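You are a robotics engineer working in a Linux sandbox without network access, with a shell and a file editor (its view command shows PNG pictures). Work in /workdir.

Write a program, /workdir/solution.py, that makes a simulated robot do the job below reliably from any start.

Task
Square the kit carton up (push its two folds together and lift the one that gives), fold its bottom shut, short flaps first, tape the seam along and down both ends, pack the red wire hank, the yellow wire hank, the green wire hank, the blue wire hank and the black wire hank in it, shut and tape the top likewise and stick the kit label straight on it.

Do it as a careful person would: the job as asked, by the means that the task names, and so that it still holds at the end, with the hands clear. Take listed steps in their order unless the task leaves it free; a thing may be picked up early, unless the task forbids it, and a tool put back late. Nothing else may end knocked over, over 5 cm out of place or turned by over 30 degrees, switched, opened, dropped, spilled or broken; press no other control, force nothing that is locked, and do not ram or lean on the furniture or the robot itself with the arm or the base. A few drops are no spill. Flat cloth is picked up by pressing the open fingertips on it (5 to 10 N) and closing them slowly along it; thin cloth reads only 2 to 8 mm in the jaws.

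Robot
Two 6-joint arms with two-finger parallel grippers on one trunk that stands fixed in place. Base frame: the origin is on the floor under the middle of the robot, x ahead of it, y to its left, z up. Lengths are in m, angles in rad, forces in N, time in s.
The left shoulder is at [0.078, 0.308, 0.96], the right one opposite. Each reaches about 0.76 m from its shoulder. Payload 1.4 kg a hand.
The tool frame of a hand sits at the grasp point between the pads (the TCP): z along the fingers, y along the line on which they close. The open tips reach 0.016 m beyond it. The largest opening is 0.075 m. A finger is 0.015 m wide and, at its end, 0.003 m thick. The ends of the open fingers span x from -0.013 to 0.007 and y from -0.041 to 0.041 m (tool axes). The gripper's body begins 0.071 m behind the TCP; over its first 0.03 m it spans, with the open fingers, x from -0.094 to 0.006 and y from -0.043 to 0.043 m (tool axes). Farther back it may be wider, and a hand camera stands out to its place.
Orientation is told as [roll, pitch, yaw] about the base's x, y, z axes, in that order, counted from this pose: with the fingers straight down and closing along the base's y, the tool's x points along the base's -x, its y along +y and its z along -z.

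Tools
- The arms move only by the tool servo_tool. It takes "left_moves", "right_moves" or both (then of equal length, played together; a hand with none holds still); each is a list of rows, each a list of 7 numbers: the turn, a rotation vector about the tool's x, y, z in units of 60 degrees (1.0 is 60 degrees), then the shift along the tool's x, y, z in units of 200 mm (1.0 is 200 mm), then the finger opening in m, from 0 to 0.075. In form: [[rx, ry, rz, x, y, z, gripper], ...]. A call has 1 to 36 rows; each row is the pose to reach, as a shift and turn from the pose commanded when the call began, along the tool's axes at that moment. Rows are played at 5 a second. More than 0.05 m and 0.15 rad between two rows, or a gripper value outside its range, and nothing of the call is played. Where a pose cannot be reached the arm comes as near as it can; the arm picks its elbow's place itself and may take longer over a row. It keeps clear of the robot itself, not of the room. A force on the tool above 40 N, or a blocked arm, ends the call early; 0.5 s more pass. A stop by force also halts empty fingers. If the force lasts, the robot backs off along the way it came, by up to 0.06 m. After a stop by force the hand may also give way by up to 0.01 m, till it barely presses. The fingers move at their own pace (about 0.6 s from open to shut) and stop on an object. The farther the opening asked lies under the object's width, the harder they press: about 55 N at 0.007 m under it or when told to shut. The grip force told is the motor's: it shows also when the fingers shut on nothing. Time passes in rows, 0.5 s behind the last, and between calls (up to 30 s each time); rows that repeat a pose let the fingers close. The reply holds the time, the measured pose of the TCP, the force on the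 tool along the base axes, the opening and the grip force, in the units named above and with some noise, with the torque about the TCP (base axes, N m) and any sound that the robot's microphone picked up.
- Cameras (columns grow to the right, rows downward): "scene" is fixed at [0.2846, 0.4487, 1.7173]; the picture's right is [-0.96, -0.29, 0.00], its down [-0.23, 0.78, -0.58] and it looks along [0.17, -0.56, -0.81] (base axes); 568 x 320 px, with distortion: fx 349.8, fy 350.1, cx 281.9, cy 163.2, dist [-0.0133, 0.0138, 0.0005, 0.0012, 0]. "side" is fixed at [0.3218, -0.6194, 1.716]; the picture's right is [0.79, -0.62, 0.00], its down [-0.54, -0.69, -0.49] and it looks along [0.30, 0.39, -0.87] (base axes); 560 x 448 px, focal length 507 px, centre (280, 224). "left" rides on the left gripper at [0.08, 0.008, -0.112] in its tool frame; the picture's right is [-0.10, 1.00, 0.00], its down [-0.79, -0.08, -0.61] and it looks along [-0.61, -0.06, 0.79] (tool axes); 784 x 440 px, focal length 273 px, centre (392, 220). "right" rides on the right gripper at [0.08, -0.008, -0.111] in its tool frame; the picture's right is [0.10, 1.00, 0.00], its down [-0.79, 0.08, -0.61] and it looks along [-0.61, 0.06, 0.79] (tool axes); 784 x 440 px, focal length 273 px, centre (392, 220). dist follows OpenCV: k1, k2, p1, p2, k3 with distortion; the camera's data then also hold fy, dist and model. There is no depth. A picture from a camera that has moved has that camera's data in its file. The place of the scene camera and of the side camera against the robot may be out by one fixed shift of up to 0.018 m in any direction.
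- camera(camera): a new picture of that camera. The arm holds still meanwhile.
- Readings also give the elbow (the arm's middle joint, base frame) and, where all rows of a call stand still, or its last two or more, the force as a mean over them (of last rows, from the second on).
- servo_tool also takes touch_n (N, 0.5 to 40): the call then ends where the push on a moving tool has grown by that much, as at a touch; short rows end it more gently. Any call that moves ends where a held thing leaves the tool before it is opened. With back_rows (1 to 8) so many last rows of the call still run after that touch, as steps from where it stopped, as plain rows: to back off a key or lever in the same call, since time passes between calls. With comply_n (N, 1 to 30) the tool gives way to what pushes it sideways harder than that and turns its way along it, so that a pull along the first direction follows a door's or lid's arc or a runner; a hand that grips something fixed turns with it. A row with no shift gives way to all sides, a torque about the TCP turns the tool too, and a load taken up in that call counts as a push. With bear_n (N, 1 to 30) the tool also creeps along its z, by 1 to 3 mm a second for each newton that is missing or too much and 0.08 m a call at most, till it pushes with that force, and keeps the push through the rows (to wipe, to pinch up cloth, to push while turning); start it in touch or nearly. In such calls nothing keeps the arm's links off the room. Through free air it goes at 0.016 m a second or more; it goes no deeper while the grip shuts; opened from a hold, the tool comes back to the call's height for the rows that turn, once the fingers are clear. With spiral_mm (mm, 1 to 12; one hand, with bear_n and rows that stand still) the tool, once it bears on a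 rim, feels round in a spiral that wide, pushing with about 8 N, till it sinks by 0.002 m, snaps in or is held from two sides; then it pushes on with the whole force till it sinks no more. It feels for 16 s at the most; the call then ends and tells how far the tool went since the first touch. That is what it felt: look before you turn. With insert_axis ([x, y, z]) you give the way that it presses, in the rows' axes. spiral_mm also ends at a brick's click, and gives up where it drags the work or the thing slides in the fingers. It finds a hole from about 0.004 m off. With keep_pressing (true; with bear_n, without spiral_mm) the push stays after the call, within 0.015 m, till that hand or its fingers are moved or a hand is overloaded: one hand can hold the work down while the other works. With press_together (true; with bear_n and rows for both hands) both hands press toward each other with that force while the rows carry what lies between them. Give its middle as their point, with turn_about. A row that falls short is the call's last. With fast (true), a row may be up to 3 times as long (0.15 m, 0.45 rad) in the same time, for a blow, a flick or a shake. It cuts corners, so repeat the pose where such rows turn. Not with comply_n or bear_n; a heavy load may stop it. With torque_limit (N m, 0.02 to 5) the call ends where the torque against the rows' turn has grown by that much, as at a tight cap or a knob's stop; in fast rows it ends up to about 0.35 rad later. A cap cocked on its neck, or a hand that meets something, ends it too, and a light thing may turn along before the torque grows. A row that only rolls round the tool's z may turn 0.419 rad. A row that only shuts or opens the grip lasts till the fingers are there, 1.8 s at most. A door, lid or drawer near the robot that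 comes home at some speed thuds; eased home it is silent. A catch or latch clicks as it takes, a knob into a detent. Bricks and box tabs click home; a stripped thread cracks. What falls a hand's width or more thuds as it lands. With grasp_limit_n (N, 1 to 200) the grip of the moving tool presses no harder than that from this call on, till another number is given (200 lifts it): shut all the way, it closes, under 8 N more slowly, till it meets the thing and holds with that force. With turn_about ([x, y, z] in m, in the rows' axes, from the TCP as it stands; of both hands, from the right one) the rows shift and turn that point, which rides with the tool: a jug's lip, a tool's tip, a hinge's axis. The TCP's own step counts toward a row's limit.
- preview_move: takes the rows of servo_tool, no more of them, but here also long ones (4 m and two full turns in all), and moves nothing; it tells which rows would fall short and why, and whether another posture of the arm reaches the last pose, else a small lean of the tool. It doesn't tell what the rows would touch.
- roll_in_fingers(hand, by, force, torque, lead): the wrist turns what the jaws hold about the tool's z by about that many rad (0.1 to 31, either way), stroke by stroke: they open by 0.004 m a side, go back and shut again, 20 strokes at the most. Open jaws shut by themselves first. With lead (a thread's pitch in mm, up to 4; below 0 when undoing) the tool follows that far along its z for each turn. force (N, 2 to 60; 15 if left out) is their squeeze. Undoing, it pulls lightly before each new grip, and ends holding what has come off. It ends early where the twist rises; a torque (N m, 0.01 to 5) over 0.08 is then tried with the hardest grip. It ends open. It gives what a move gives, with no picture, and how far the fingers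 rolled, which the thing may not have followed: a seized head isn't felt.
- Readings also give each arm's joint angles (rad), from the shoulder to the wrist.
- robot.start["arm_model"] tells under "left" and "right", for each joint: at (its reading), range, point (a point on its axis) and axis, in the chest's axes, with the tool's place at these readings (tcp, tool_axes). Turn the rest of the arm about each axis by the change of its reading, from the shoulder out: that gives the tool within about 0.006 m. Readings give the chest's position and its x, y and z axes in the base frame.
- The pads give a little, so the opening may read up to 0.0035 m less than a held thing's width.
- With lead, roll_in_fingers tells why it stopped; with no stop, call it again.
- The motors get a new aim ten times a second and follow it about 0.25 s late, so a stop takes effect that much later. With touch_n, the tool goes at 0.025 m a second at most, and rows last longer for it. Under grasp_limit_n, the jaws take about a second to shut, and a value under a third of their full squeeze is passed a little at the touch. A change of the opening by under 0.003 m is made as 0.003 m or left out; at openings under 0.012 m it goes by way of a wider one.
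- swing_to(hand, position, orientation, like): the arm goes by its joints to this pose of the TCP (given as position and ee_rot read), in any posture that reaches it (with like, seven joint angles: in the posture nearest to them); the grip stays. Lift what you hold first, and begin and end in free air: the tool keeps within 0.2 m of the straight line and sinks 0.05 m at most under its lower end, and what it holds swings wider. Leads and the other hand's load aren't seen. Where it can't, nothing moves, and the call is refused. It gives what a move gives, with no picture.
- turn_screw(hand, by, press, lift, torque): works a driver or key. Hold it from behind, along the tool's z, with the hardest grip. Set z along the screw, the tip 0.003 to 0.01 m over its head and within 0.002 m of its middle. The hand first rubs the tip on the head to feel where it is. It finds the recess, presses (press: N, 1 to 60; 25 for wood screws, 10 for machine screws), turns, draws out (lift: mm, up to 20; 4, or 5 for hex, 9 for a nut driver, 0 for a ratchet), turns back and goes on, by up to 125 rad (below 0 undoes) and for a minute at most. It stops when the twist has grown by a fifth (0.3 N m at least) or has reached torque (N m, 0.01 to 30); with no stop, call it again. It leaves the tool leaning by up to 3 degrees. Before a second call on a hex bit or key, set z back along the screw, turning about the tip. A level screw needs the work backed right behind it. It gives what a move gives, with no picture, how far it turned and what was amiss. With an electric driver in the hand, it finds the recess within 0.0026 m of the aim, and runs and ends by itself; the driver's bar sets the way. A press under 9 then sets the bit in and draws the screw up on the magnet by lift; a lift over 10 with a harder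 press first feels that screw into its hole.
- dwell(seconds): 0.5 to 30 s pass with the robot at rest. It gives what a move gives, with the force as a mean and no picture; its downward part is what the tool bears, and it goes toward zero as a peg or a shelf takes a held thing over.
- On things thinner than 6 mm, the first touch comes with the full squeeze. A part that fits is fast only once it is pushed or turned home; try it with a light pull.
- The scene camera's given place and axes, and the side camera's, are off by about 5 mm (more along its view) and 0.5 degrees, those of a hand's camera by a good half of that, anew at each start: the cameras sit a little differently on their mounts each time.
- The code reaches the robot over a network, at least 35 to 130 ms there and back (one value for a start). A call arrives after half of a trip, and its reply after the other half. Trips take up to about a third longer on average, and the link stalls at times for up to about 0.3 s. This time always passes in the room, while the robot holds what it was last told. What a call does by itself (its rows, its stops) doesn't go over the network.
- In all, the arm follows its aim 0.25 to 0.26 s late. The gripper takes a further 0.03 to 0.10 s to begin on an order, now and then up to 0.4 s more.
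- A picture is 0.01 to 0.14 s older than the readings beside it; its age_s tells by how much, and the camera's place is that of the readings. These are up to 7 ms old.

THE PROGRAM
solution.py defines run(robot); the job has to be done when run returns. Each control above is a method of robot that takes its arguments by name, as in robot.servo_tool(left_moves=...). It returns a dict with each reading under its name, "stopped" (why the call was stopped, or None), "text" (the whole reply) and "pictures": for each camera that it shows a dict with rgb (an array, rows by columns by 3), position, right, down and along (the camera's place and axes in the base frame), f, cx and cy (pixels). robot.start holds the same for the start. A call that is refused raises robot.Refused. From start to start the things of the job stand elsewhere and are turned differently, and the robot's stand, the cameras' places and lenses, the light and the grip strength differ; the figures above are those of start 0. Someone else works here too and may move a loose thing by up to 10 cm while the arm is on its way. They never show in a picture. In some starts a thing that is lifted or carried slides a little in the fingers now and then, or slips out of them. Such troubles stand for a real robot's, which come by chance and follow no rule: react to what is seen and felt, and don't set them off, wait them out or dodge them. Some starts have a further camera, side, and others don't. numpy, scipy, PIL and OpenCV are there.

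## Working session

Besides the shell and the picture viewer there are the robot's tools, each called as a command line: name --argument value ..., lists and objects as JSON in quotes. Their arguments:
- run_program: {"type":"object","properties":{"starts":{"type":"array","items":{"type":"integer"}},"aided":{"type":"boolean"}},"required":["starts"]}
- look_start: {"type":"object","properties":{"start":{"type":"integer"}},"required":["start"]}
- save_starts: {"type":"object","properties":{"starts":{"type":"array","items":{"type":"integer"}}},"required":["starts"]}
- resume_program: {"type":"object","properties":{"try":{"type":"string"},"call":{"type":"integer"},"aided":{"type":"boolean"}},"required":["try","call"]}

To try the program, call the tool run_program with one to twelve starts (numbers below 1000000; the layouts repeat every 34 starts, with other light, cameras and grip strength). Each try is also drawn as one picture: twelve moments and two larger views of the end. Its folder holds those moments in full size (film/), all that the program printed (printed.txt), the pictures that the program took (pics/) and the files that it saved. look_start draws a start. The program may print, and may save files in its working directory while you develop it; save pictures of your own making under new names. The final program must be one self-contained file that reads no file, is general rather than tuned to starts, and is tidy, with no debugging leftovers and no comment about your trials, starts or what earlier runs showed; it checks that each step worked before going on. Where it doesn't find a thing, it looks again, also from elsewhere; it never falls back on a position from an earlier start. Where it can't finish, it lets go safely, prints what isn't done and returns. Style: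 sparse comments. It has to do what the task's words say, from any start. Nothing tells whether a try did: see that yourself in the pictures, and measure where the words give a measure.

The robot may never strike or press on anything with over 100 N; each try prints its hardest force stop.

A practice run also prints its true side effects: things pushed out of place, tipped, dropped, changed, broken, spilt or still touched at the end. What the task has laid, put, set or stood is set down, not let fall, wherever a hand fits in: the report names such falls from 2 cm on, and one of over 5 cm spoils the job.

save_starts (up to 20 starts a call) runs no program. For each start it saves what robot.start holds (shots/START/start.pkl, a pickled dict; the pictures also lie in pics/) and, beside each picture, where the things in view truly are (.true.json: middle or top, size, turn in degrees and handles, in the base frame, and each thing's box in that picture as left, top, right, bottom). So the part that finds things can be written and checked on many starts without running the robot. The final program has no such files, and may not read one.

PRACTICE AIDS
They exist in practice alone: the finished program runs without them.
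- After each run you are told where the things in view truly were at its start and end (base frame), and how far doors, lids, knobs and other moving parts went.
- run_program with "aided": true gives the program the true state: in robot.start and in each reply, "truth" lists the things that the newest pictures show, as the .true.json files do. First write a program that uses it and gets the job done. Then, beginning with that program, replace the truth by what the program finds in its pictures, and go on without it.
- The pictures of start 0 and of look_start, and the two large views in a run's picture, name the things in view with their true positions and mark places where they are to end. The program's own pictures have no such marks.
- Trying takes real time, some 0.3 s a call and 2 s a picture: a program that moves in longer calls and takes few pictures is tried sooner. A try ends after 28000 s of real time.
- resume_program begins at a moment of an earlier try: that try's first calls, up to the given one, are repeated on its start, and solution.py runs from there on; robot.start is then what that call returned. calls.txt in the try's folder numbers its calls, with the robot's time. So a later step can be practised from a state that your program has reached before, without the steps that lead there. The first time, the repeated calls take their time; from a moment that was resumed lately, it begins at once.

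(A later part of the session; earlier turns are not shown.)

run_program --starts '[44,46,54,55,60,56,35,43,49,59,64,66]' --aided true

```text
start 44: the program ran to its end; ended at 336 s after 277 calls; force stops 1, the hardest at 40 N; side effects: none; picture: runs/090_start44/film.png
truly, at the start (base frame, m): kit carton middle [0.334, -0.246, 0.742], turned -5.0 degrees; wire hank middle [0.324, -0.028, 0.753], turned 53.0 degrees; kit carton inside top [0.331, -0.286, 0.813], turned -5.0 degrees; wire hank middle [0.289, 0.094, 0.753], turned 92.0 degrees; wire hank middle [0.431, 0.225, 0.753], turned 66.0 degrees; wire hank middle [0.425, -0.06, 0.753], turned -174.0 degrees; wire hank middle [0.523, 0.05, 0.753], turned -174.0 degrees; kit label middle [0.508, -0.068, 0.815], turned -99.0 degrees; kit carton left wall middle [0.304, -0.244, 0.748], turned to 2.0 degrees (shut 90.0, open 0.0); kit carton left bottom flap middle [0.298, -0.321, 0.748], turned to 0.0 degrees (shut 90.0, open 0.0); kit carton left top flap middle [0.31, -0.167, 0.748], turned to 0.0 degrees (shut 90.0, open 0.0); kit carton front bottom flap middle [0.327, -0.328, 0.742], turned to 0.0 degrees (shut 90.0, open 0.0); kit carton front top flap middle [0.341, -0.165, 0.742], turned to 0.0 degrees (shut 90.0, open 0.0); tote middle [0.418, 0.597, 0.782], turned -90.0 degrees; kit carton back wall middle [0.473, -0.258, 0.751], turned to 178.0 degrees (shut 90.0, open 0.0); kit carton back bottom flap middle [0.467, -0.339, 0.751], turned to 0.0 degrees (shut 90.0, open 0.0)
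truly, at the end (base frame, m): kit carton middle [0.348, -0.145, 0.742], turned -96.0 degrees; wire hank middle [0.369, 0.034, 0.753], turned 62.0 degrees; kit carton inside top [0.309, -0.141, 0.813], turned -96.0 degrees; wire hank middle [0.289, 0.094, 0.753], turned 92.0 degrees; wire hank middle [0.431, 0.225, 0.753], turned 66.0 degrees; wire hank middle [0.438, 0.107, 0.753], turned 179.0 degrees; wire hank middle [0.523, 0.05, 0.753], turned -174.0 degrees; kit label middle [0.508, -0.068, 0.815], turned -99.0 degrees; kit carton left wall middle [0.351, -0.115, 0.748], turned to 2.0 degrees (shut 90.0, open 0.0); kit carton left bottom flap middle [0.274, -0.108, 0.748], turned to 0.0 degrees (shut 90.0, open 0.0); kit carton front bottom flap middle [0.267, -0.137, 0.742], turned to 0.1 degrees (shut 90.0, open 0.0); kit carton left top flap middle [0.428, -0.123, 0.748], turned to 0.1 degrees (shut 90.0, open 0.0); kit carton front top flap middle [0.429, -0.153, 0.742], turned to 0.2 degrees (shut 90.0, open 0.0); kit carton right wall middle [0.331, -0.315, 0.744], turned to 2.0 degrees (shut 90.0, open 0.0); red tape gun middle [0.462, -0.496, 0.769], turned 10.0 degrees; kit carton right top flap middle [0.408, -0.322, 0.744], turned to 0.1 degrees (shut 90.0, open 0.0)
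truly, parts that move: kit carton left wall turns from 90 (shut) to 0 (open) degrees: 2 at the start, 2 to 2 on the way, 2 at the end; kit carton left bottom flap turns from 90 (shut) to 0 (open) degrees: 0 at the start, 0 to 0 on the way, 0 at the end; kit carton left top flap turns from 90 (shut) to 0 (open) degrees: 0 at the start, 0 to 0.5 on the way, 0.1 at the end; kit carton front bottom flap turns from 90 (shut) to 0 (open) degrees: 0 at the start, 0 to 0.1 on the way, 0.1 at the end; kit carton front top flap turns from 90 (shut) to 0 (open) degrees: 0 at the start, 0 to 0.2 on the way, 0.2 at the end; kit carton back wall turns from 90 (shut) to 0 (open) degrees: 178 at the start, 178 to 178 on the way, 178 at the end; kit carton back bottom flap turns from 90 (shut) to 0 (open) degrees: 0 at the start, 0 to 0.6 on the way, 0.4 at the end; kit carton back top flap turns from 90 (shut) to 0 (open) degrees: 0 at the start, 0 to 0 on the way, 0 at the end
FAILED Failed('the carton does not open')

start 46: the program ran to its end; ended at 697 s after 480 calls; force stops 0; side effects: none; picture: runs/090_start46/film.png
truly, at the start (base frame, m): kit carton middle [0.433, -0.204, 0.742], turned -101.0 degrees; wire hank middle [0.367, 0.141, 0.753], turned -102.0 degrees; kit carton inside top [0.394, -0.196, 0.813], turned -101.0 degrees; wire hank middle [0.243, 0.016, 0.753], turned 161.0 degrees; wire hank middle [0.245, 0.323, 0.753], turned -8.0 degrees; wire hank middle [0.393, -0.02, 0.753], turned -71.0 degrees; wire hank middle [0.26, 0.162, 0.753], turned -22.0 degrees; kit label middle [0.52, 0.205, 0.815], turned -124.0 degrees; kit carton left bottom flap middle [0.362, -0.16, 0.748], turned to 0.0 degrees (shut 90.0, open 0.0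); kit carton front bottom flap middle [0.353, -0.189, 0.742], turned to 0.0 degrees (shut 90.0, open 0.0); kit carton left wall middle [0.438, -0.174, 0.748], turned to 2.0 degrees (shut 90.0, open 0.0); kit carton back bottom flap middle [0.327, -0.326, 0.751], turned to 0.0 degrees (shut 90.0, open 0.0); kit carton left top flap middle [0.514, -0.188, 0.748], turned to 0.0 degrees (shut 90.0, open 0.0); kit carton front top flap middle [0.512, -0.219, 0.742], turned to 0.0 degrees (shut 90.0, open 0.0); kit carton back wall middle [0.407, -0.341, 0.751], turned to 178.0 degrees (shut 90.0, open 0.0); kit carton right bottom flap middle [0.325, -0.356, 0.744], turned to -0.0 degrees (shut 90.0, open 0.0)
truly, at the end (base frame, m): kit carton middle [0.457, -0.181, 0.787], turned -164.0 degrees; kit label middle [0.429, -0.084, 0.835], turned -74.0 degrees; kit carton right top flap middle [0.373, -0.13, 0.828], turned to 92.6 degrees (shut 90.0, open 0.0); kit carton right wall middle [0.338, -0.14, 0.787], turned to 88.8 degrees (shut 90.0, open 0.0); kit carton front top flap middle [0.448, -0.147, 0.833], turned to 90.5 degrees (shut 90.0, open 0.0); kit carton back top flap middle [0.425, -0.078, 0.833], turned to 90.5 degrees (shut 90.0, open 0.0); kit carton left top flap middle [0.5, -0.095, 0.827], turned to 92.8 degrees (shut 90.0, open 0.0); kit carton back wall middle [0.415, -0.044, 0.787], turned to 91.2 degrees (shut 90.0, open 0.0); label feeder middle [0.552, 0.183, 0.777], turned -124.0 degrees; red tape gun middle [0.445, -0.548, 0.769], turned 24.0 degrees; kit carton left wall middle [0.534, -0.084, 0.787], turned to 88.8 degrees (shut 90.0, open 0.0)
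truly, parts that move: kit carton left bottom flap turns from 90 (shut) to 0 (open) degrees: 0 at the start, 0 to 156.3 on the way, 89.9 at the end; kit carton front bottom flap turns from 90 (shut) to 0 (open) degrees: 0 at the start, -1.5 to 90.6 on the way, 90.2 at the end; kit carton left wall turns from 90 (shut) to 0 (open) degrees: 2 at the start, 2 to 98.9 on the way, 88.8 at the end; kit carton back bottom flap turns from 90 (shut) to 0 (open) degrees: 0 at the start, -22.1 to 90.7 on the way, 90 at the end; kit carton left top flap turns from 90 (shut) to 0 (open) degrees: 0 at the start, 0 to 153.1 on the way, 92.8 at the end; kit carton front top flap turns from 90 (shut) to 0 (open) degrees: 0 at the start, -2.6 to 90.6 on the way, 90.5 at the end; kit carton back wall turns from 90 (shut) to 0 (open) degrees: 178 at the start, 45 to 178 on the way, 91.2 at the end; kit carton right bottom flap turns from 90 (shut) to 0 (open) degrees: -0 at the start, -0 to 156.9 on the way, 89.9 at the end

start 54: the program ran to its end; ended at 743 s after 497 calls; force stops 0; side effects: none; picture: runs/090_start54/film.png
truly, at the start (base frame, m): kit carton middle [0.497, -0.132, 0.742], turned -83.0 degrees; wire hank middle [0.654, -0.028, 0.753], turned -131.0 degrees; kit carton inside top [0.458, -0.137, 0.813], turned -83.0 degrees; wire hank middle [0.385, 0.316, 0.753], turned -86.0 degrees; wire hank middle [0.45, 0.219, 0.753], turned 1.0 degrees; wire hank middle [0.305, -0.012, 0.753], turned -104.0 degrees; wire hank middle [0.444, 0.095, 0.753], turned 32.0 degrees; kit label middle [0.598, 0.134, 0.815], turned -96.0 degrees; kit carton left bottom flap middle [0.416, -0.112, 0.748], turned to 0.0 degrees (shut 90.0, open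 0.0); kit carton front bottom flap middle [0.416, -0.142, 0.742], turned to 0.0 degrees (shut 90.0, open 0.0); kit carton left wall middle [0.493, -0.102, 0.748], turned to 2.0 degrees (shut 90.0, open 0.0); kit carton back bottom flap middle [0.434, -0.281, 0.751], turned to 0.0 degrees (shut 90.0, open 0.0); kit carton back wall middle [0.515, -0.27, 0.751], turned to 178.0 degrees (shut 90.0, open 0.0); kit carton left top flap middle [0.57, -0.092, 0.748], turned to 0.0 degrees (shut 90.0, open 0.0); kit carton front top flap middle [0.578, -0.121, 0.742], turned to 0.0 degrees (shut 90.0, open 0.0); kit carton back top flap middle [0.595, -0.26, 0.751], turned to 0.0 degrees (shut 90.0, open 0.0)
truly, at the end (base frame, m): kit carton middle [0.446, -0.068, 0.787], turned 9.0 degrees; kit label middle [0.459, -0.165, 0.835], turned -79.0 degrees; kit carton left top flap middle [0.392, -0.149, 0.828], turned to 92.2 degrees (shut 90.0, open 0.0); kit carton left wall middle [0.357, -0.155, 0.787], turned to 89.8 degrees (shut 90.0, open 0.0); kit carton back top flap middle [0.463, -0.174, 0.833], turned to 90.5 degrees (shut 90.0, open 0.0); kit carton back wall middle [0.469, -0.21, 0.787], turned to 90.2 degrees (shut 90.0, open 0.0); kit carton front top flap middle [0.451, -0.103, 0.833], turned to 90.5 degrees (shut 90.0, open 0.0); kit carton right top flap middle [0.523, -0.128, 0.827], turned to 93.9 degrees (shut 90.0, open 0.0); kit carton right wall middle [0.558, -0.122, 0.787], turned to 89.8 degrees (shut 90.0, open 0.0); red tape gun middle [0.462, -0.539, 0.769], turned 6.0 degrees; label feeder middle [0.636, 0.13, 0.777], turned -96.0 degrees
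truly, parts that move: kit carton left bottom flap turns from 90 (shut) to 0 (open) degrees: 0 at the start, 0 to 157.6 on the way, 90 at the end; kit carton front bottom flap turns from 90 (shut) to 0 (open) degrees: 0 at the start, -1.6 to 90.7 on the way, 90 at the end; kit carton left wall turns from 90 (shut) to 0 (open) degrees: 2 at the start, 2 to 101.1 on the way, 89.8 at the end; kit carton back bottom flap turns from 90 (shut) to 0 (open) degrees: 0 at the start, -23.9 to 90.7 on the way, 90 at the end; kit carton back wall turns from 90 (shut) to 0 (open) degrees: 178 at the start, 45 to 178 on the way, 90.2 at the end; kit carton left top flap turns from 90 (shut) to 0 (open) degrees: 0 at the start, 0 to 150.9 on the way, 92.2 at the end; kit carton front top flap turns from 90 (shut) to 0 (open) degrees: 0 at the start, -1.5 to 90.6 on the way, 90.5 at the end; kit carton back top flap turns from 90 (shut) to 0 (open) degrees: 0 at the start, -1.3 to 90.7 on the way, 90.5 at the end

start 55: the program ran to its end; ended at 657 s after 430 calls; force stops 0; side effects: tape gun is still touched; picture: runs/090_start55/film.png
truly, at the start (base frame, m): kit carton middle [0.354, -0.106, 0.742], turned -87.0 degrees; wire hank middle [0.318, 0.046, 0.753], turned 94.0 degrees; kit carton inside top [0.314, -0.107, 0.813], turned -87.0 degrees; wire hank middle [0.358, 0.347, 0.753], turned -122.0 degrees; wire hank middle [0.463, 0.288, 0.753], turned 72.0 degrees; wire hank middle [0.494, 0.128, 0.753], turned -35.0 degrees; wire hank middle [0.372, 0.215, 0.753], turned 45.0 degrees; kit label middle [0.588, 0.215, 0.815], turned -107.0 degrees; kit carton left bottom flap middle [0.275, -0.079, 0.748], turned to 0.0 degrees (shut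 90.0, open 0.0); kit carton front bottom flap middle [0.273, -0.109, 0.742], turned to 0.0 degrees (shut 90.0, open 0.0); kit carton left wall middle [0.353, -0.075, 0.748], turned to 2.0 degrees (shut 90.0, open 0.0); kit carton left top flap middle [0.43, -0.072, 0.748], turned to 0.0 degrees (shut 90.0, open 0.0); kit carton front top flap middle [0.435, -0.102, 0.742], turned to 0.0 degrees (shut 90.0, open 0.0); kit carton back bottom flap middle [0.279, -0.249, 0.751], turned to 0.0 degrees (shut 90.0, open 0.0); kit carton back wall middle [0.36, -0.245, 0.751], turned to 178.0 degrees (shut 90.0, open 0.0); kit carton back top flap middle [0.441, -0.242, 0.751], turned to 0.0 degrees (shut 90.0, open 0.0)
truly, at the end (base frame, m): kit carton middle [0.274, -0.214, 0.788], turned 178.0 degrees; kit carton inside top [0.277, -0.143, 0.748], turned 178.0 degrees; wire hank middle [0.309, -0.111, 0.76], turned 150.0 degrees; wire hank middle [0.25, -0.109, 0.759], turned -5.0 degrees; kit label middle [0.588, 0.215, 0.815], turned -107.0 degrees; kit carton back top flap middle [0.277, -0.096, 0.858], turned to 46.4 degrees (shut 90.0, open 0.0); kit carton back wall middle [0.278, -0.071, 0.787], turned to 90.8 degrees (shut 90.0, open 0.0); red tape gun middle [0.199, -0.153, 0.994], turned 6.0 degrees; kit carton left top flap middle [0.342, -0.145, 0.825], turned to 96.2 degrees (shut 90.0, open 0.0); kit carton right top flap middle [0.21, -0.139, 0.827], turned to 93.6 degrees (shut 90.0, open 0.0); kit carton back bottom flap middle [0.276, -0.106, 0.742], turned to 89.9 degrees (shut 90.0, open 0.0); kit carton front top flap middle [0.275, -0.186, 0.856], turned to 51.0 degrees (shut 90.0, open 0.0); kit carton left wall middle [0.378, -0.146, 0.787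], turned to 89.2 degrees (shut 90.0, open 0.0); kit carton left bottom flap middle [0.342, -0.145, 0.746], turned to 89.7 degrees (shut 90.0, open 0.0); kit carton right wall middle [0.174, -0.138, 0.787], turned to 89.2 degrees (shut 90.0, open 0.0); label feeder middle [0.625, 0.204, 0.777], turned -107.0 degrees
truly, parts that move: kit carton left bottom flap turns from 90 (shut) to 0 (open) degrees: 0 at the start, 0 to 158.9 on the way, 89.7 at the end; kit carton front bottom flap turns from 90 (shut) to 0 (open) degrees: 0 at the start, -0.1 to 90.7 on the way, 90.2 at the end; kit carton left wall turns from 90 (shut) to 0 (open) degrees: 2 at the start, 2 to 101.5 on the way, 89.2 at the end; kit carton left top flap turns from 90 (shut) to 0 (open) degrees: 0 at the start, 0 to 160.3 on the way, 96.2 at the end; kit carton front top flap turns from 90 (shut) to 0 (open) degrees: 0 at the start, -5.3 to 90.8 on the way, 51 at the end; kit carton back bottom flap turns from 90 (shut) to 0 (open) degrees: 0 at the start, -22.3 to 90.8 on the way, 89.9 at the end; kit carton back wall turns from 90 (shut) to 0 (open) degrees: 178 at the start, 45 to 178 on the way, 90.8 at the end; kit carton back top flap turns from 90 (shut) to 0 (open) degrees: 0 at the start, -1.9 to 90.7 on the way, 46.4 at the end
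FAILED Failed('the right hand cannot reach [ 0.11  -0.161  1.006] [-0.53  0.17  2.94  1.63 -1.25 -1.11]')

start 60: the program ran to its end; ended at 736 s after 515 calls; force stops 0; side effects: none; picture: runs/090_start60/film.png
truly, at the start (base frame, m): kit carton middle [0.434, -0.233, 0.742], turned -80.0 degrees; wire hank middle [0.322, -0.048, 0.753], turned 76.0 degrees; kit carton inside top [0.395, -0.24, 0.813], turned -80.0 degrees; wire hank middle [0.399, 0.068, 0.753], turned 16.0 degrees; wire hank middle [0.277, 0.229, 0.753], turned 109.0 degrees; wire hank middle [0.429, -0.043, 0.753], turned 3.0 degrees; wire hank middle [0.287, 0.115, 0.753], turned 66.0 degrees; kit label middle [0.518, 0.059, 0.815], turned -100.0 degrees; kit carton left bottom flap middle [0.352, -0.217, 0.748], turned to 0.0 degrees (shut 90.0, open 0.0); kit carton front bottom flap middle [0.354, -0.247, 0.742], turned to 0.0 degrees (shut 90.0, open 0.0); kit carton left wall middle [0.428, -0.203, 0.748], turned to 2.0 degrees (shut 90.0, open 0.0); kit carton back bottom flap middle [0.379, -0.385, 0.751], turned to 0.0 degrees (shut 90.0, open 0.0); kit carton left top flap middle [0.504, -0.189, 0.748], turned to 0.0 degrees (shut 90.0, open 0.0); kit carton front top flap middle [0.513, -0.218, 0.742], turned to 0.0 degrees (shut 90.0, open 0.0); kit carton back wall middle [0.459, -0.37, 0.751], turned to 178.0 degrees (shut 90.0, open 0.0); kit carton right bottom flap middle [0.388, -0.414, 0.744], turned to -0.0 degrees (shut 90.0, open 0.0)
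truly, at the end (base frame, m): kit carton middle [0.416, -0.175, 0.787], turned -171.0 degrees; kit label middle [0.407, -0.139, 0.835], turned -82.0 degrees; kit carton front top flap middle [0.41, -0.139, 0.833], turned to 90.6 degrees (shut 90.0, open 0.0); kit carton right top flap middle [0.337, -0.114, 0.827], turned to 93.9 degrees (shut 90.0, open 0.0); kit carton right wall middle [0.302, -0.12, 0.787], turned to 88.5 degrees (shut 90.0, open 0.0); kit carton back top flap middle [0.395, -0.069, 0.833], turned to 90.4 degrees (shut 90.0, open 0.0); kit carton left top flap middle [0.468, -0.094, 0.826], turned to 94.5 degrees (shut 90.0, open 0.0); kit carton back wall middle [0.39, -0.033, 0.787], turned to 91.5 degrees (shut 90.0, open 0.0); kit carton left wall middle [0.503, -0.088, 0.787], turned to 88.5 degrees (shut 90.0, open 0.0); tote middle [0.418, 0.597, 0.782], turned -90.0 degrees; label feeder middle [0.556, 0.052, 0.777], turned -100.0 degrees; carton leaflet middle [0.709, -0.263, 0.873], turned -79.0 degrees
truly, parts that move: kit carton left bottom flap turns from 90 (shut) to 0 (open) degrees: 0 at the start, 0 to 158.6 on the way, 89.7 at the end; kit carton front bottom flap turns from 90 (shut) to 0 (open) degrees: 0 at the start, -1.5 to 90.5 on the way, 90 at the end; kit carton left wall turns from 90 (shut) to 0 (open) degrees: 2 at the start, 2 to 99.3 on the way, 88.5 at the end; kit carton back bottom flap turns from 90 (shut) to 0 (open) degrees: 0 at the start, -24.1 to 90.8 on the way, 90 at the end; kit carton left top flap turns from 90 (shut) to 0 (open) degrees: 0 at the start, 0 to 152.3 on the way, 94.5 at the end; kit carton front top flap turns from 90 (shut) to 0 (open) degrees: 0 at the start, -1.2 to 90.7 on the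 way, 90.6 at the end; kit carton back wall turns from 90 (shut) to 0 (open) degrees: 178 at the start, 45 to 178 on the way, 91.5 at the end; kit carton right bottom flap turns from 90 (shut) to 0 (open) degrees: -0 at the start, -0 to 157.5 on the way, 89.7 at the end

start 56: the program ran to its end; ended at 155 s after 94 calls; force stops 0; side effects: none; picture: runs/090_start56/film.png
truly, at the start (base frame, m): kit carton middle [0.55, -0.163, 0.742], turned -120.0 degrees; wire hank middle [0.506, 0.321, 0.753], turned -136.0 degrees; kit carton inside top [0.516, -0.143, 0.813], turned -120.0 degrees; wire hank middle [0.717, -0.042, 0.753], turned -18.0 degrees; wire hank middle [0.426, 0.216, 0.753], turned -47.0 degrees; wire hank middle [0.563, 0.128, 0.753], turned 73.0 degrees; wire hank middle [0.456, 0.11, 0.753], turned -6.0 degrees; kit label middle [0.716, 0.1, 0.815], turned -62.0 degrees; kit carton back bottom flap middle [0.409, -0.243, 0.751], turned to 0.0 degrees (shut 90.0, open 0.0); kit carton right bottom flap middle [0.397, -0.271, 0.744], turned to -0.0 degrees (shut 90.0, open 0.0); kit carton front bottom flap middle [0.48, -0.122, 0.742], turned to 0.0 degrees (shut 90.0, open 0.0); kit carton left bottom flap middle [0.498, -0.098, 0.748], turned to 0.0 degrees (shut 90.0, open 0.0); kit carton back wall middle [0.479, -0.284, 0.751], turned to 178.0 degrees (shut 90.0, open 0.0); kit carton right wall middle [0.464, -0.31, 0.744], turned to 2.0 degrees (shut 90.0, open 0.0); kit carton left wall middle [0.565, -0.137, 0.748], turned to 2.0 degrees (shut 90.0, open 0.0); tote middle [0.568, 0.697, 0.782], turned -90.0 degrees
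truly, at the end (base frame, m): kit carton middle [0.499, -0.195, 0.742], turned -110.0 degrees; wire hank middle [0.506, 0.321, 0.753], turned -136.0 degrees; kit carton inside top [0.462, -0.182, 0.813], turned -110.0 degrees; wire hank middle [0.756, -0.033, 0.753], turned -35.0 degrees; wire hank middle [0.426, 0.216, 0.753], turned -47.0 degrees; wire hank middle [0.563, 0.128, 0.753], turned 73.0 degrees; wire hank middle [0.456, 0.11, 0.753], turned -6.0 degrees; kit label middle [0.716, 0.1, 0.815], turned -62.0 degrees; kit carton left top flap middle [0.583, -0.194, 0.748], turned to 0.0 degrees (shut 90.0, open 0.0); kit carton left wall middle [0.51, -0.167, 0.748], turned to 2.0 degrees (shut 90.0, open 0.0); kit carton front top flap middle [0.576, -0.224, 0.742], turned to 0.1 degrees (shut 90.0, open 0.0); kit carton left bottom flap middle [0.437, -0.14, 0.748], turned to 0.0 degrees (shut 90.0, open 0.0); label feeder middle [0.75, 0.118, 0.777], turned -62.0 degrees; kit carton front bottom flap middle [0.423, -0.167, 0.742], turned to 0.0 degrees (shut 90.0, open 0.0); kit carton back top flap middle [0.527, -0.355, 0.751], turned to 0.0 degrees (shut 90.0, open 0.0); kit carton back wall middle [0.451, -0.327, 0.751], turned to 178.0 degrees (shut 90.0, open 0.0)
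truly, parts that move: kit carton back bottom flap turns from 90 (shut) to 0 (open) degrees: 0 at the start, 0 to 0 on the way, 0 at the end; kit carton right bottom flap turns from 90 (shut) to 0 (open) degrees: -0 at the start, -0 to -0 on the way, -0 at the end; kit carton front bottom flap turns from 90 (shut) to 0 (open) degrees: 0 at the start, 0 to 0 on the way, 0 at the end; kit carton left bottom flap turns from 90 (shut) to 0 (open) degrees: 0 at the start, 0 to 0 on the way, 0 at the end; kit carton back wall turns from 90 (shut) to 0 (open) degrees: 178 at the start, 178 to 178 on the way, 178 at the end; kit carton right wall turns from 90 (shut) to 0 (open) degrees: 2 at the start, 2 to 2 on the way, 2 at the end; kit carton left wall turns from 90 (shut) to 0 (open) degrees: 2 at the start, 2 to 2 on the way, 2 at the end; kit carton back top flap turns from 90 (shut) to 0 (open) degrees: 0 at the start, 0 to 0 on the way, 0 at the end
FAILED Failed('the yellow hank cannot be gripped')

start 35: the program ran to its end; ended at 430 s after 329 calls; force stops 1, the hardest at 40 N; side effects: none; picture: runs/090_start35/film.png
truly, at the start (base frame, m): wire hank middle [0.359, 0.211, 0.753], turned -12.0 degrees; kit carton inside top [0.506, -0.068, 0.813], turned -173.0 degrees; wire hank middle [0.456, 0.174, 0.753], turned 29.0 degrees; wire hank middle [0.366, 0.363, 0.753], turned 41.0 degrees; wire hank middle [0.465, 0.083, 0.753], turned -2.0 degrees; wire hank middle [0.455, 0.261, 0.753], turned 154.0 degrees; kit label middle [0.561, 0.173, 0.815], turned -90.0 degrees; kit carton back bottom flap middle [0.362, -0.044, 0.751], turned to 0.0 degrees (shut 90.0, open 0.0); kit carton back wall middle [0.372, -0.125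, 0.751], turned to 178.0 degrees (shut 90.0, open 0.0); kit carton right bottom flap middle [0.332, -0.052, 0.744], turned to -0.0 degrees (shut 90.0, open 0.0); kit carton right top flap middle [0.352, -0.205, 0.744], turned to -0.0 degrees (shut 90.0, open 0.0); kit carton back top flap middle [0.382, -0.205, 0.751], turned to 0.0 degrees (shut 90.0, open 0.0); kit carton front bottom flap middle [0.501, -0.027, 0.742], turned to 0.0 degrees (shut 90.0, open 0.0); kit carton left bottom flap middle [0.531, -0.027, 0.748], turned to 0.0 degrees (shut 90.0, open 0.0); kit carton left wall middle [0.541, -0.103, 0.748], turned to 2.0 degrees (shut 90.0, open 0.0); kit carton front top flap middle [0.521, -0.188, 0.742], turned to 0.0 degrees (shut 90.0, open 0.0)
truly, at the end (base frame, m): kit carton middle [0.46, -0.047, 0.787], turned -50.0 degrees; wire hank middle [0.422, -0.058, 0.76], turned -147.0 degrees; wire hank middle [0.456, 0.174, 0.753], turned 29.0 degrees; wire hank middle [0.366, 0.363, 0.753], turned 41.0 degrees; wire hank middle [0.465, 0.083, 0.753], turned -2.0 degrees; wire hank middle [0.455, 0.261, 0.753], turned 154.0 degrees; kit label middle [0.561, 0.173, 0.815], turned -90.0 degrees; kit carton back top flap middle [0.353, -0.142, 0.869], turned to 0.9 degrees (shut 90.0, open 0.0); kit carton right top flap middle [0.474, -0.174, 0.865], turned to -3.2 degrees (shut 90.0, open 0.0); kit carton left top flap middle [0.341, -0.017, 0.865], turned to 0.2 degrees (shut 90.0, open 0.0); kit carton back wall middle [0.353, -0.142, 0.787], turned to 91.3 degrees (shut 90.0, open 0.0); kit carton front top flap middle [0.46, -0.048, 0.869], turned to 1.0 degrees (shut 90.0, open 0.0); kit carton right wall middle [0.472, -0.173, 0.787], turned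 to 88.7 degrees (shut 90.0, open 0.0); kit carton left wall middle [0.341, -0.017, 0.787], turned to 88.7 degrees (shut 90.0, open 0.0); kit carton back bottom flap middle [0.38, -0.119, 0.742], turned to 90.4 degrees (shut 90.0, open 0.0); kit carton right bottom flap middle [0.449, -0.146, 0.747], turned to 92.0 degrees (shut 90.0, open 0.0)
truly, parts that move: kit carton back bottom flap turns from 90 (shut) to 0 (open) degrees: 0 at the start, -23.8 to 90.8 on the way, 90.4 at the end; kit carton back wall turns from 90 (shut) to 0 (open) degrees: 178 at the start, 45 to 178 on the way, 91.3 at the end; kit carton right bottom flap turns from 90 (shut) to 0 (open) degrees: -0 at the start, -0 to 155.8 on the way, 92 at the end; kit carton right top flap turns from 90 (shut) to 0 (open) degrees: -0 at the start, -15.9 to 0.6 on the way, -3.2 at the end; kit carton back top flap turns from 90 (shut) to 0 (open) degrees: 0 at the start, 0 to 3.1 on the way, 0.9 at the end; kit carton front bottom flap turns from 90 (shut) to 0 (open) degrees: 0 at the start, -1.5 to 90.6 on the way, 90.5 at the end; kit carton left bottom flap turns from 90 (shut) to 0 (open) degrees: 0 at the start, 0 to 158.4 on the way, 92.2 at the end; kit carton left wall turns from 90 (shut) to 0 (open) degrees: 2 at the start, 2 to 101.3 on the way, 88.7 at the end
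FAILED Failed('the yellow hank cannot be gripped')

start 43: the program ran to its end; ended at 373 s after 285 calls; force stops 0; side effects: none; picture: runs/090_start43/film.png
truly, at the start (base frame, m): kit carton middle [0.485, -0.114, 0.742], turned -86.0 degrees; wire hank middle [0.388, 0.039, 0.753], turned 70.0 degrees; kit carton inside top [0.446, -0.117, 0.813], turned -86.0 degrees; wire hank middle [0.381, 0.135, 0.753], turned -161.0 degrees; wire hank middle [0.443, 0.31, 0.753], turned -176.0 degrees; wire hank middle [0.486, 0.184, 0.753], turned -25.0 degrees; wire hank middle [0.549, 0.293, 0.753], turned 98.0 degrees; kit label middle [0.596, 0.096, 0.815], turned -114.0 degrees; kit carton left bottom flap middle [0.406, -0.089, 0.748], turned to 0.0 degrees (shut 90.0, open 0.0); kit carton front bottom flap middle [0.404, -0.119, 0.742], turned to 0.0 degrees (shut 90.0, open 0.0); kit carton left wall middle [0.483, -0.084, 0.748], turned to 2.0 degrees (shut 90.0, open 0.0); kit carton back bottom flap middle [0.413, -0.259, 0.751], turned to 0.0 degrees (shut 90.0, open 0.0); kit carton right bottom flap middle [0.419, -0.289, 0.744], turned to -0.0 degrees (shut 90.0, open 0.0); kit carton back wall middle [0.494, -0.254, 0.751], turned to 178.0 degrees (shut 90.0, open 0.0); kit carton left top flap middle [0.561, -0.079, 0.748], turned to 0.0 degrees (shut 90.0, open 0.0); tote middle [0.518, 0.697, 0.782], turned -90.0 degrees
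truly, at the end (base frame, m): kit carton middle [0.5, 0.008, 0.856], turned 166.0 degrees; wire hank middle [0.438, 0.073, 0.753], turned 136.0 degrees; wire hank middle [0.381, 0.135, 0.753], turned -161.0 degrees; wire hank middle [0.443, 0.31, 0.753], turned -176.0 degrees; wire hank middle [0.486, 0.184, 0.753], turned -25.0 degrees; wire hank middle [0.549, 0.293, 0.753], turned 98.0 degrees; kit label middle [0.596, 0.096, 0.815], turned -114.0 degrees; kit carton right bottom flap middle [0.415, -0.046, 0.898], turned to 90.4 degrees (shut 90.0, open 0.0); kit carton front bottom flap middle [0.493, -0.019, 0.924], turned to 51.9 degrees (shut 90.0, open 0.0); kit carton right wall middle [0.381, -0.036, 0.856], turned to 87.3 degrees (shut 90.0, open 0.0); kit carton back bottom flap middle [0.46, -0.125, 0.938], turned to 7.5 degrees (shut 90.0, open 0.0); kit carton left bottom flap middle [0.544, -0.075, 0.897], turned to 92.5 degrees (shut 90.0, open 0.0); kit carton back wall middle [0.459, -0.13, 0.856], turned to 92.7 degrees (shut 90.0, open 0.0); kit carton right top flap middle [0.381, -0.036, 0.779], turned to -0.0 degrees (shut 90.0, open 0.0); kit carton front top flap middle [0.5, 0.008, 0.775], turned to 1.1 degrees (shut 90.0, open 0.0); kit carton left wall middle [0.578, -0.085, 0.856], turned to 87.3 degrees (shut 90.0, open 0.0)
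truly, parts that move: kit carton left bottom flap turns from 90 (shut) to 0 (open) degrees: 0 at the start, 0 to 156.2 on the way, 92.5 at the end; kit carton front bottom flap turns from 90 (shut) to 0 (open) degrees: 0 at the start, -2.9 to 90.4 on the way, 51.9 at the end; kit carton left wall turns from 90 (shut) to 0 (open) degrees: 2 at the start, 2 to 100.5 on the way, 87.3 at the end; kit carton back bottom flap turns from 90 (shut) to 0 (open) degrees: 0 at the start, -23.2 to 22.4 on the way, 7.5 at the end; kit carton right bottom flap turns from 90 (shut) to 0 (open) degrees: -0 at the start, -0 to 153.6 on the way, 90.4 at the end; kit carton back wall turns from 90 (shut) to 0 (open) degrees: 178 at the start, 45 to 178 on the way, 92.7 at the end; kit carton left top flap turns from 90 (shut) to 0 (open) degrees: 0 at the start, 0 to 0 on the way, 0 at the end; kit carton front top flap turns from 90 (shut) to 0 (open) degrees: 0 at the start, 0 to 13.1 on the way, 1.1 at the end
FAILED Failed('the long flaps cannot be shut')

start 49: the program ran to its end; ended at 104 s after 78 calls; force stops 0; side effects: hank red is still touched; picture: runs/090_start49/film.png
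truly, at the start (base frame, m): kit carton middle [0.398, -0.177, 0.742], turned -90.0 degrees; wire hank middle [0.257, -0.043, 0.753], turned -42.0 degrees; kit carton inside top [0.358, -0.177, 0.813], turned -90.0 degrees; wire hank middle [0.288, 0.06, 0.753], turned -4.0 degrees; wire hank middle [0.39, 0.21, 0.753], turned -103.0 degrees; wire hank middle [0.47, -0.038, 0.753], turned -103.0 degrees; wire hank middle [0.404, 0.08, 0.753], turned 93.0 degrees; kit label middle [0.511, 0.073, 0.815], turned -90.0 degrees; kit carton left bottom flap middle [0.321, -0.147, 0.748], turned to 0.0 degrees (shut 90.0, open 0.0); kit carton front bottom flap middle [0.317, -0.177, 0.742], turned to 0.0 degrees (shut 90.0, open 0.0); kit carton left wall middle [0.398, -0.147, 0.748], turned to 2.0 degrees (shut 90.0, open 0.0); kit carton back bottom flap middle [0.317, -0.317, 0.751], turned to 0.0 degrees (shut 90.0, open 0.0); kit carton left top flap middle [0.475, -0.147, 0.748], turned to 0.0 degrees (shut 90.0, open 0.0); kit carton front top flap middle [0.479, -0.177, 0.742], turned to 0.0 degrees (shut 90.0, open 0.0); kit carton back wall middle [0.398, -0.317, 0.751], turned to 178.0 degrees (shut 90.0, open 0.0); label feeder middle [0.549, 0.073, 0.777], turned -90.0 degrees
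truly, at the end (base frame, m): kit carton middle [0.398, -0.177, 0.742], turned -90.0 degrees; wire hank middle [0.248, 0.134, 1.027], turned 16.0 degrees; kit carton inside top [0.358, -0.177, 0.813], turned -90.0 degrees; wire hank middle [0.288, 0.06, 0.753], turned -4.0 degrees; wire hank middle [0.39, 0.21, 0.753], turned -103.0 degrees; wire hank middle [0.317, 0.138, 0.753], turned -30.0 degrees; wire hank middle [0.404, 0.08, 0.753], turned 93.0 degrees; kit label middle [0.511, 0.073, 0.815], turned -90.0 degrees; kit carton back bottom flap middle [0.317, -0.317, 0.751], turned to 0.0 degrees (shut 90.0, open 0.0); kit carton right bottom flap middle [0.321, -0.347, 0.744], turned to -0.0 degrees (shut 90.0, open 0.0); kit carton back wall middle [0.398, -0.317, 0.751], turned to 178.0 degrees (shut 90.0, open 0.0); kit carton right wall middle [0.398, -0.347, 0.744], turned to 2.0 degrees (shut 90.0, open 0.0); kit carton front bottom flap middle [0.317, -0.177, 0.742], turned to 0.0 degrees (shut 90.0, open 0.0); kit carton left bottom flap middle [0.321, -0.147, 0.748], turned to 0.0 degrees (shut 90.0, open 0.0); kit carton back top flap middle [0.479, -0.317, 0.751], turned to 0.0 degrees (shut 90.0, open 0.0); kit carton right top flap middle [0.475, -0.347, 0.744], turned to -0.0 degrees (shut 90.0, open 0.0)
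truly, parts that move: kit carton left bottom flap turns from 90 (shut) to 0 (open) degrees: 0 at the start, 0 to 0 on the way, 0 at the end; kit carton front bottom flap turns from 90 (shut) to 0 (open) degrees: 0 at the start, 0 to 0 on the way, 0 at the end; kit carton left wall turns from 90 (shut) to 0 (open) degrees: 2 at the start, 2 to 2 on the way, 2 at the end; kit carton back bottom flap turns from 90 (shut) to 0 (open) degrees: 0 at the start, 0 to 0 on the way, 0 at the end; kit carton left top flap turns from 90 (shut) to 0 (open) degrees: 0 at the start, 0 to 0 on the way, 0 at the end; kit carton front top flap turns from 90 (shut) to 0 (open) degrees: 0 at the start, 0 to 0 on the way, 0 at the end; kit carton back wall turns from 90 (shut) to 0 (open) degrees: 178 at the start, 178 to 178 on the way, 178 at the end; kit carton back top flap turns from 90 (shut) to 0 (open) degrees: 0 at the start, 0 to 0 on the way, 0 at the end
FAILED Failed('the red hank is not to be seen')

start 59: the program ran to its end; ended at 452 s after 348 calls; force stops 0; side effects: none; picture: runs/090_start59/film.png
truly, at the start (base frame, m): kit carton middle [0.438, -0.191, 0.742], turned -7.0 degrees; wire hank middle [0.418, 0.115, 0.753], turned 180.0 degrees; kit carton inside top [0.433, -0.23, 0.813], turned -7.0 degrees; wire hank middle [0.366, 0.201, 0.753], turned -122.0 degrees; wire hank middle [0.463, 0.35, 0.753], turned -90.0 degrees; wire hank middle [0.526, 0.115, 0.753], turned 62.0 degrees; wire hank middle [0.504, 0.256, 0.753], turned 106.0 degrees; kit label middle [0.601, 0.268, 0.815], turned -115.0 degrees; kit carton left top flap middle [0.418, -0.11, 0.748], turned to 0.0 degrees (shut 90.0, open 0.0); kit carton left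 wall middle [0.408, -0.187, 0.748], turned to 2.0 degrees (shut 90.0, open 0.0); kit carton front top flap middle [0.449, -0.11, 0.742], turned to 0.0 degrees (shut 90.0, open 0.0); kit carton left bottom flap middle [0.398, -0.264, 0.748], turned to 0.0 degrees (shut 90.0, open 0.0); kit carton front bottom flap middle [0.427, -0.272, 0.742], turned to 0.0 degrees (shut 90.0, open 0.0); kit carton back top flap middle [0.587, -0.128, 0.751], turned to 0.0 degrees (shut 90.0, open 0.0); kit carton back wall middle [0.577, -0.209, 0.751], turned to 178.0 degrees (shut 90.0, open 0.0); kit carton right top flap middle [0.617, -0.136, 0.744], turned to -0.0 degrees (shut 90.0, open 0.0)
truly, at the end (base frame, m): kit carton middle [0.462, -0.053, 0.787], turned -49.0 degrees; wire hank middle [0.452, 0.1, 0.765], turned 14.0 degrees; wire hank middle [0.366, 0.201, 0.753], turned -122.0 degrees; wire hank middle [0.463, 0.35, 0.753], turned -90.0 degrees; wire hank middle [0.526, 0.115, 0.753], turned 62.0 degrees; wire hank middle [0.504, 0.256, 0.753], turned 106.0 degrees; kit label middle [0.601, 0.268, 0.815], turned -115.0 degrees; kit carton back top flap middle [0.355, -0.148, 0.869], turned to 0.9 degrees (shut 90.0, open 0.0); kit carton right top flap middle [0.477, -0.179, 0.865], turned to -3.1 degrees (shut 90.0, open 0.0); kit carton left top flap middle [0.341, -0.025, 0.865], turned to 0.4 degrees (shut 90.0, open 0.0); kit carton back wall middle [0.355, -0.148, 0.787], turned to 90.3 degrees (shut 90.0, open 0.0); kit carton front top flap middle [0.462, -0.053, 0.869], turned to 0.4 degrees (shut 90.0, open 0.0); kit carton right wall middle [0.476, -0.178, 0.787], turned to 89.7 degrees (shut 90.0, open 0.0); kit carton left wall middle [0.341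, -0.024, 0.787], turned to 89.7 degrees (shut 90.0, open 0.0); kit carton right bottom flap middle [0.452, -0.151, 0.747], turned to 92.6 degrees (shut 90.0, open 0.0); kit carton left bottom flap middle [0.365, -0.051, 0.747], turned to 92.9 degrees (shut 90.0, open 0.0)
truly, parts that move: kit carton left top flap turns from 90 (shut) to 0 (open) degrees: 0 at the start, 0 to 0.4 on the way, 0.4 at the end; kit carton left wall turns from 90 (shut) to 0 (open) degrees: 2 at the start, 2 to 101.3 on the way, 89.7 at the end; kit carton front top flap turns from 90 (shut) to 0 (open) degrees: 0 at the start, -1.1 to 3.2 on the way, 0.4 at the end; kit carton left bottom flap turns from 90 (shut) to 0 (open) degrees: 0 at the start, 0 to 156.7 on the way, 92.9 at the end; kit carton front bottom flap turns from 90 (shut) to 0 (open) degrees: 0 at the start, -3.9 to 90.6 on the way, 90.5 at the end; kit carton back top flap turns from 90 (shut) to 0 (open) degrees: 0 at the start, -0.5 to 2.1 on the way, 0.9 at the end; kit carton back wall turns from 90 (shut) to 0 (open) degrees: 178 at the start, 45 to 178 on the way, 90.3 at the end; kit carton right top flap turns from 90 (shut) to 0 (open) degrees: -0 at the start, -14.8 to 0.7 on the way, -3.1 at the end
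FAILED Failed('the red hank cannot be gripped')

start 64: the program ran to its end; ended at 748 s after 506 calls; force stops 0; side effects: none; picture: runs/090_start64/film.png
truly, at the start (base frame, m): kit carton middle [0.42, -0.078, 0.742], turned -59.0 degrees; wire hank middle [0.267, 0.066, 0.753], turned -16.0 degrees; kit carton inside top [0.386, -0.098, 0.813], turned -59.0 degrees; wire hank middle [0.383, 0.238, 0.753], turned -114.0 degrees; wire hank middle [0.495, 0.249, 0.753], turned 168.0 degrees; wire hank middle [0.348, 0.146, 0.753], turned 165.0 degrees; wire hank middle [0.279, 0.309, 0.753], turned -165.0 degrees; kit label middle [0.549, 0.108, 0.815], turned -91.0 degrees; kit carton left bottom flap middle [0.338, -0.092, 0.748], turned to 0.0 degrees (shut 90.0, open 0.0); kit carton front bottom flap middle [0.35, -0.119, 0.742], turned to 0.0 degrees (shut 90.0, open 0.0); kit carton left wall middle [0.404, -0.052, 0.748], turned to 2.0 degrees (shut 90.0, open 0.0); kit carton left top flap middle [0.471, -0.013, 0.748], turned to 0.0 degrees (shut 90.0, open 0.0); kit carton front top flap middle [0.49, -0.037, 0.742], turned to 0.0 degrees (shut 90.0, open 0.0); kit carton back bottom flap middle [0.421, -0.24, 0.751], turned to 0.0 degrees (shut 90.0, open 0.0); kit carton back wall middle [0.491, -0.198, 0.751], turned to 178.0 degrees (shut 90.0, open 0.0); label feeder middle [0.587, 0.108, 0.777], turned -91.0 degrees
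truly, at the end (base frame, m): kit carton middle [0.449, -0.069, 0.787], turned 1.0 degrees; kit label middle [0.45, -0.173, 0.835], turned -89.0 degrees; kit carton left top flap middle [0.385, -0.141, 0.827], turned to 93.0 degrees (shut 90.0, open 0.0); kit carton back top flap middle [0.452, -0.177, 0.833], turned to 90.6 degrees (shut 90.0, open 0.0); kit carton left wall middle [0.349, -0.142, 0.787], turned to 89.1 degrees (shut 90.0, open 0.0); kit carton back wall middle [0.453, -0.212, 0.787], turned to 90.9 degrees (shut 90.0, open 0.0); kit carton front top flap middle [0.449, -0.104, 0.833], turned to 90.4 degrees (shut 90.0, open 0.0); kit carton right top flap middle [0.517, -0.14, 0.826], turned to 94.3 degrees (shut 90.0, open 0.0); kit carton right wall middle [0.553, -0.139, 0.787], turned to 89.1 degrees (shut 90.0, open 0.0); red tape gun middle [0.441, -0.556, 0.769], turned 23.0 degrees; label feeder middle [0.587, 0.108, 0.777], turned -91.0 degrees
truly, parts that move: kit carton left bottom flap turns from 90 (shut) to 0 (open) degrees: 0 at the start, 0 to 156.5 on the way, 89.7 at the end; kit carton front bottom flap turns from 90 (shut) to 0 (open) degrees: 0 at the start, -1.5 to 90.4 on the way, 90 at the end; kit carton left wall turns from 90 (shut) to 0 (open) degrees: 2 at the start, 2 to 101.5 on the way, 89.1 at the end; kit carton left top flap turns from 90 (shut) to 0 (open) degrees: 0 at the start, 0 to 157 on the way, 93 at the end; kit carton front top flap turns from 90 (shut) to 0 (open) degrees: 0 at the start, -1.4 to 90.6 on the way, 90.4 at the end; kit carton back bottom flap turns from 90 (shut) to 0 (open) degrees: 0 at the start, -23.2 to 90.7 on the way, 90 at the end; kit carton back wall turns from 90 (shut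) to 0 (open) degrees: 178 at the start, 45 to 178 on the way, 90.9 at the end; kit carton right wall turns from 90 (shut) to 0 (open) degrees: 2 at the start, 2 to 135 on the way, 89.1 at the end

start 66: the program ran to its end; ended at 877 s after 630 calls; force stops 0; side effects: none; picture: runs/090_start66/film.png
truly, at the start (base frame, m): kit carton middle [0.408, -0.311, 0.742], turned -88.0 degrees; wire hank middle [0.41, -0.151, 0.753], turned -46.0 degrees; kit carton inside top [0.369, -0.312, 0.813], turned -88.0 degrees; wire hank middle [0.303, 0.204, 0.753], turned 100.0 degrees; wire hank middle [0.423, -0.019, 0.753], turned -132.0 degrees; wire hank middle [0.438, 0.121, 0.753], turned 69.0 degrees; wire hank middle [0.306, -0.08, 0.753], turned 99.0 degrees; kit label middle [0.581, -0.04, 0.815], turned -118.0 degrees; kit carton left bottom flap middle [0.33, -0.284, 0.748], turned to 0.0 degrees (shut 90.0, open 0.0); kit carton front bottom flap middle [0.327, -0.314, 0.742], turned to 0.0 degrees (shut 90.0, open 0.0); kit carton left wall middle [0.407, -0.281, 0.748], turned to 2.0 degrees (shut 90.0, open 0.0); kit carton left top flap middle [0.485, -0.278, 0.748], turned to 0.0 degrees (shut 90.0, open 0.0); kit carton back bottom flap middle [0.332, -0.454, 0.751], turned to 0.0 degrees (shut 90.0, open 0.0); kit carton front top flap middle [0.49, -0.308, 0.742], turned to 0.0 degrees (shut 90.0, open 0.0); kit carton back wall middle [0.414, -0.451, 0.751], turned to 178.0 degrees (shut 90.0, open 0.0); kit carton right bottom flap middle [0.338, -0.484, 0.744], turned to -0.0 degrees (shut 90.0, open 0.0)
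truly, at the end (base frame, m): kit carton middle [0.271, -0.132, 0.787], turned 3.0 degrees; kit label middle [0.581, -0.04, 0.815], turned -118.0 degrees; kit carton back top flap middle [0.278, -0.24, 0.833], turned to 90.2 degrees (shut 90.0, open 0.0); kit carton front top flap middle [0.273, -0.168, 0.833], turned to 90.0 degrees (shut 90.0, open 0.0); kit carton left top flap middle [0.21, -0.208, 0.829], turned to 91.1 degrees (shut 90.0, open 0.0); kit carton right top flap middle [0.342, -0.2, 0.827], turned to 94.1 degrees (shut 90.0, open 0.0); kit carton back wall middle [0.28, -0.276, 0.788], turned to 90.3 degrees (shut 90.0, open 0.0); kit carton left wall middle [0.174, -0.21, 0.788], turned to 89.7 degrees (shut 90.0, open 0.0); kit carton right wall middle [0.377, -0.198, 0.788], turned to 89.7 degrees (shut 90.0, open 0.0); kit carton front bottom flap middle [0.273, -0.168, 0.742], turned to 89.9 degrees (shut 90.0, open 0.0); label feeder middle [0.615, -0.058, 0.777], turned -118.0 degrees
truly, parts that move: kit carton left bottom flap turns from 90 (shut) to 0 (open) degrees: 0 at the start, 0 to 158.3 on the way, 89.9 at the end; kit carton front bottom flap turns from 90 (shut) to 0 (open) degrees: 0 at the start, 0 to 90.4 on the way, 89.9 at the end; kit carton left wall turns from 90 (shut) to 0 (open) degrees: 2 at the start, 2 to 99.6 on the way, 89.7 at the end; kit carton left top flap turns from 90 (shut) to 0 (open) degrees: 0 at the start, 0 to 153.9 on the way, 91.1 at the end; kit carton back bottom flap turns from 90 (shut) to 0 (open) degrees: 0 at the start, -23.3 to 90.8 on the way, 89.9 at the end; kit carton front top flap turns from 90 (shut) to 0 (open) degrees: 0 at the start, -1.2 to 90.6 on the way, 90 at the end;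 kit carton back wall turns from 90 (shut) to 0 (open) degrees: 178 at the start, 45 to 178 on the way, 90.3 at the end; kit carton right bottom flap turns from 90 (shut) to 0 (open) degrees: -0 at the start, -0 to 156.7 on the way, 89.7 at the end
FAILED Failed('the right hand cannot reach [ 0.103 -0.298  1.066] [-3.01 -0.69  1.99  2.43  0.03  3.2 ]')
```

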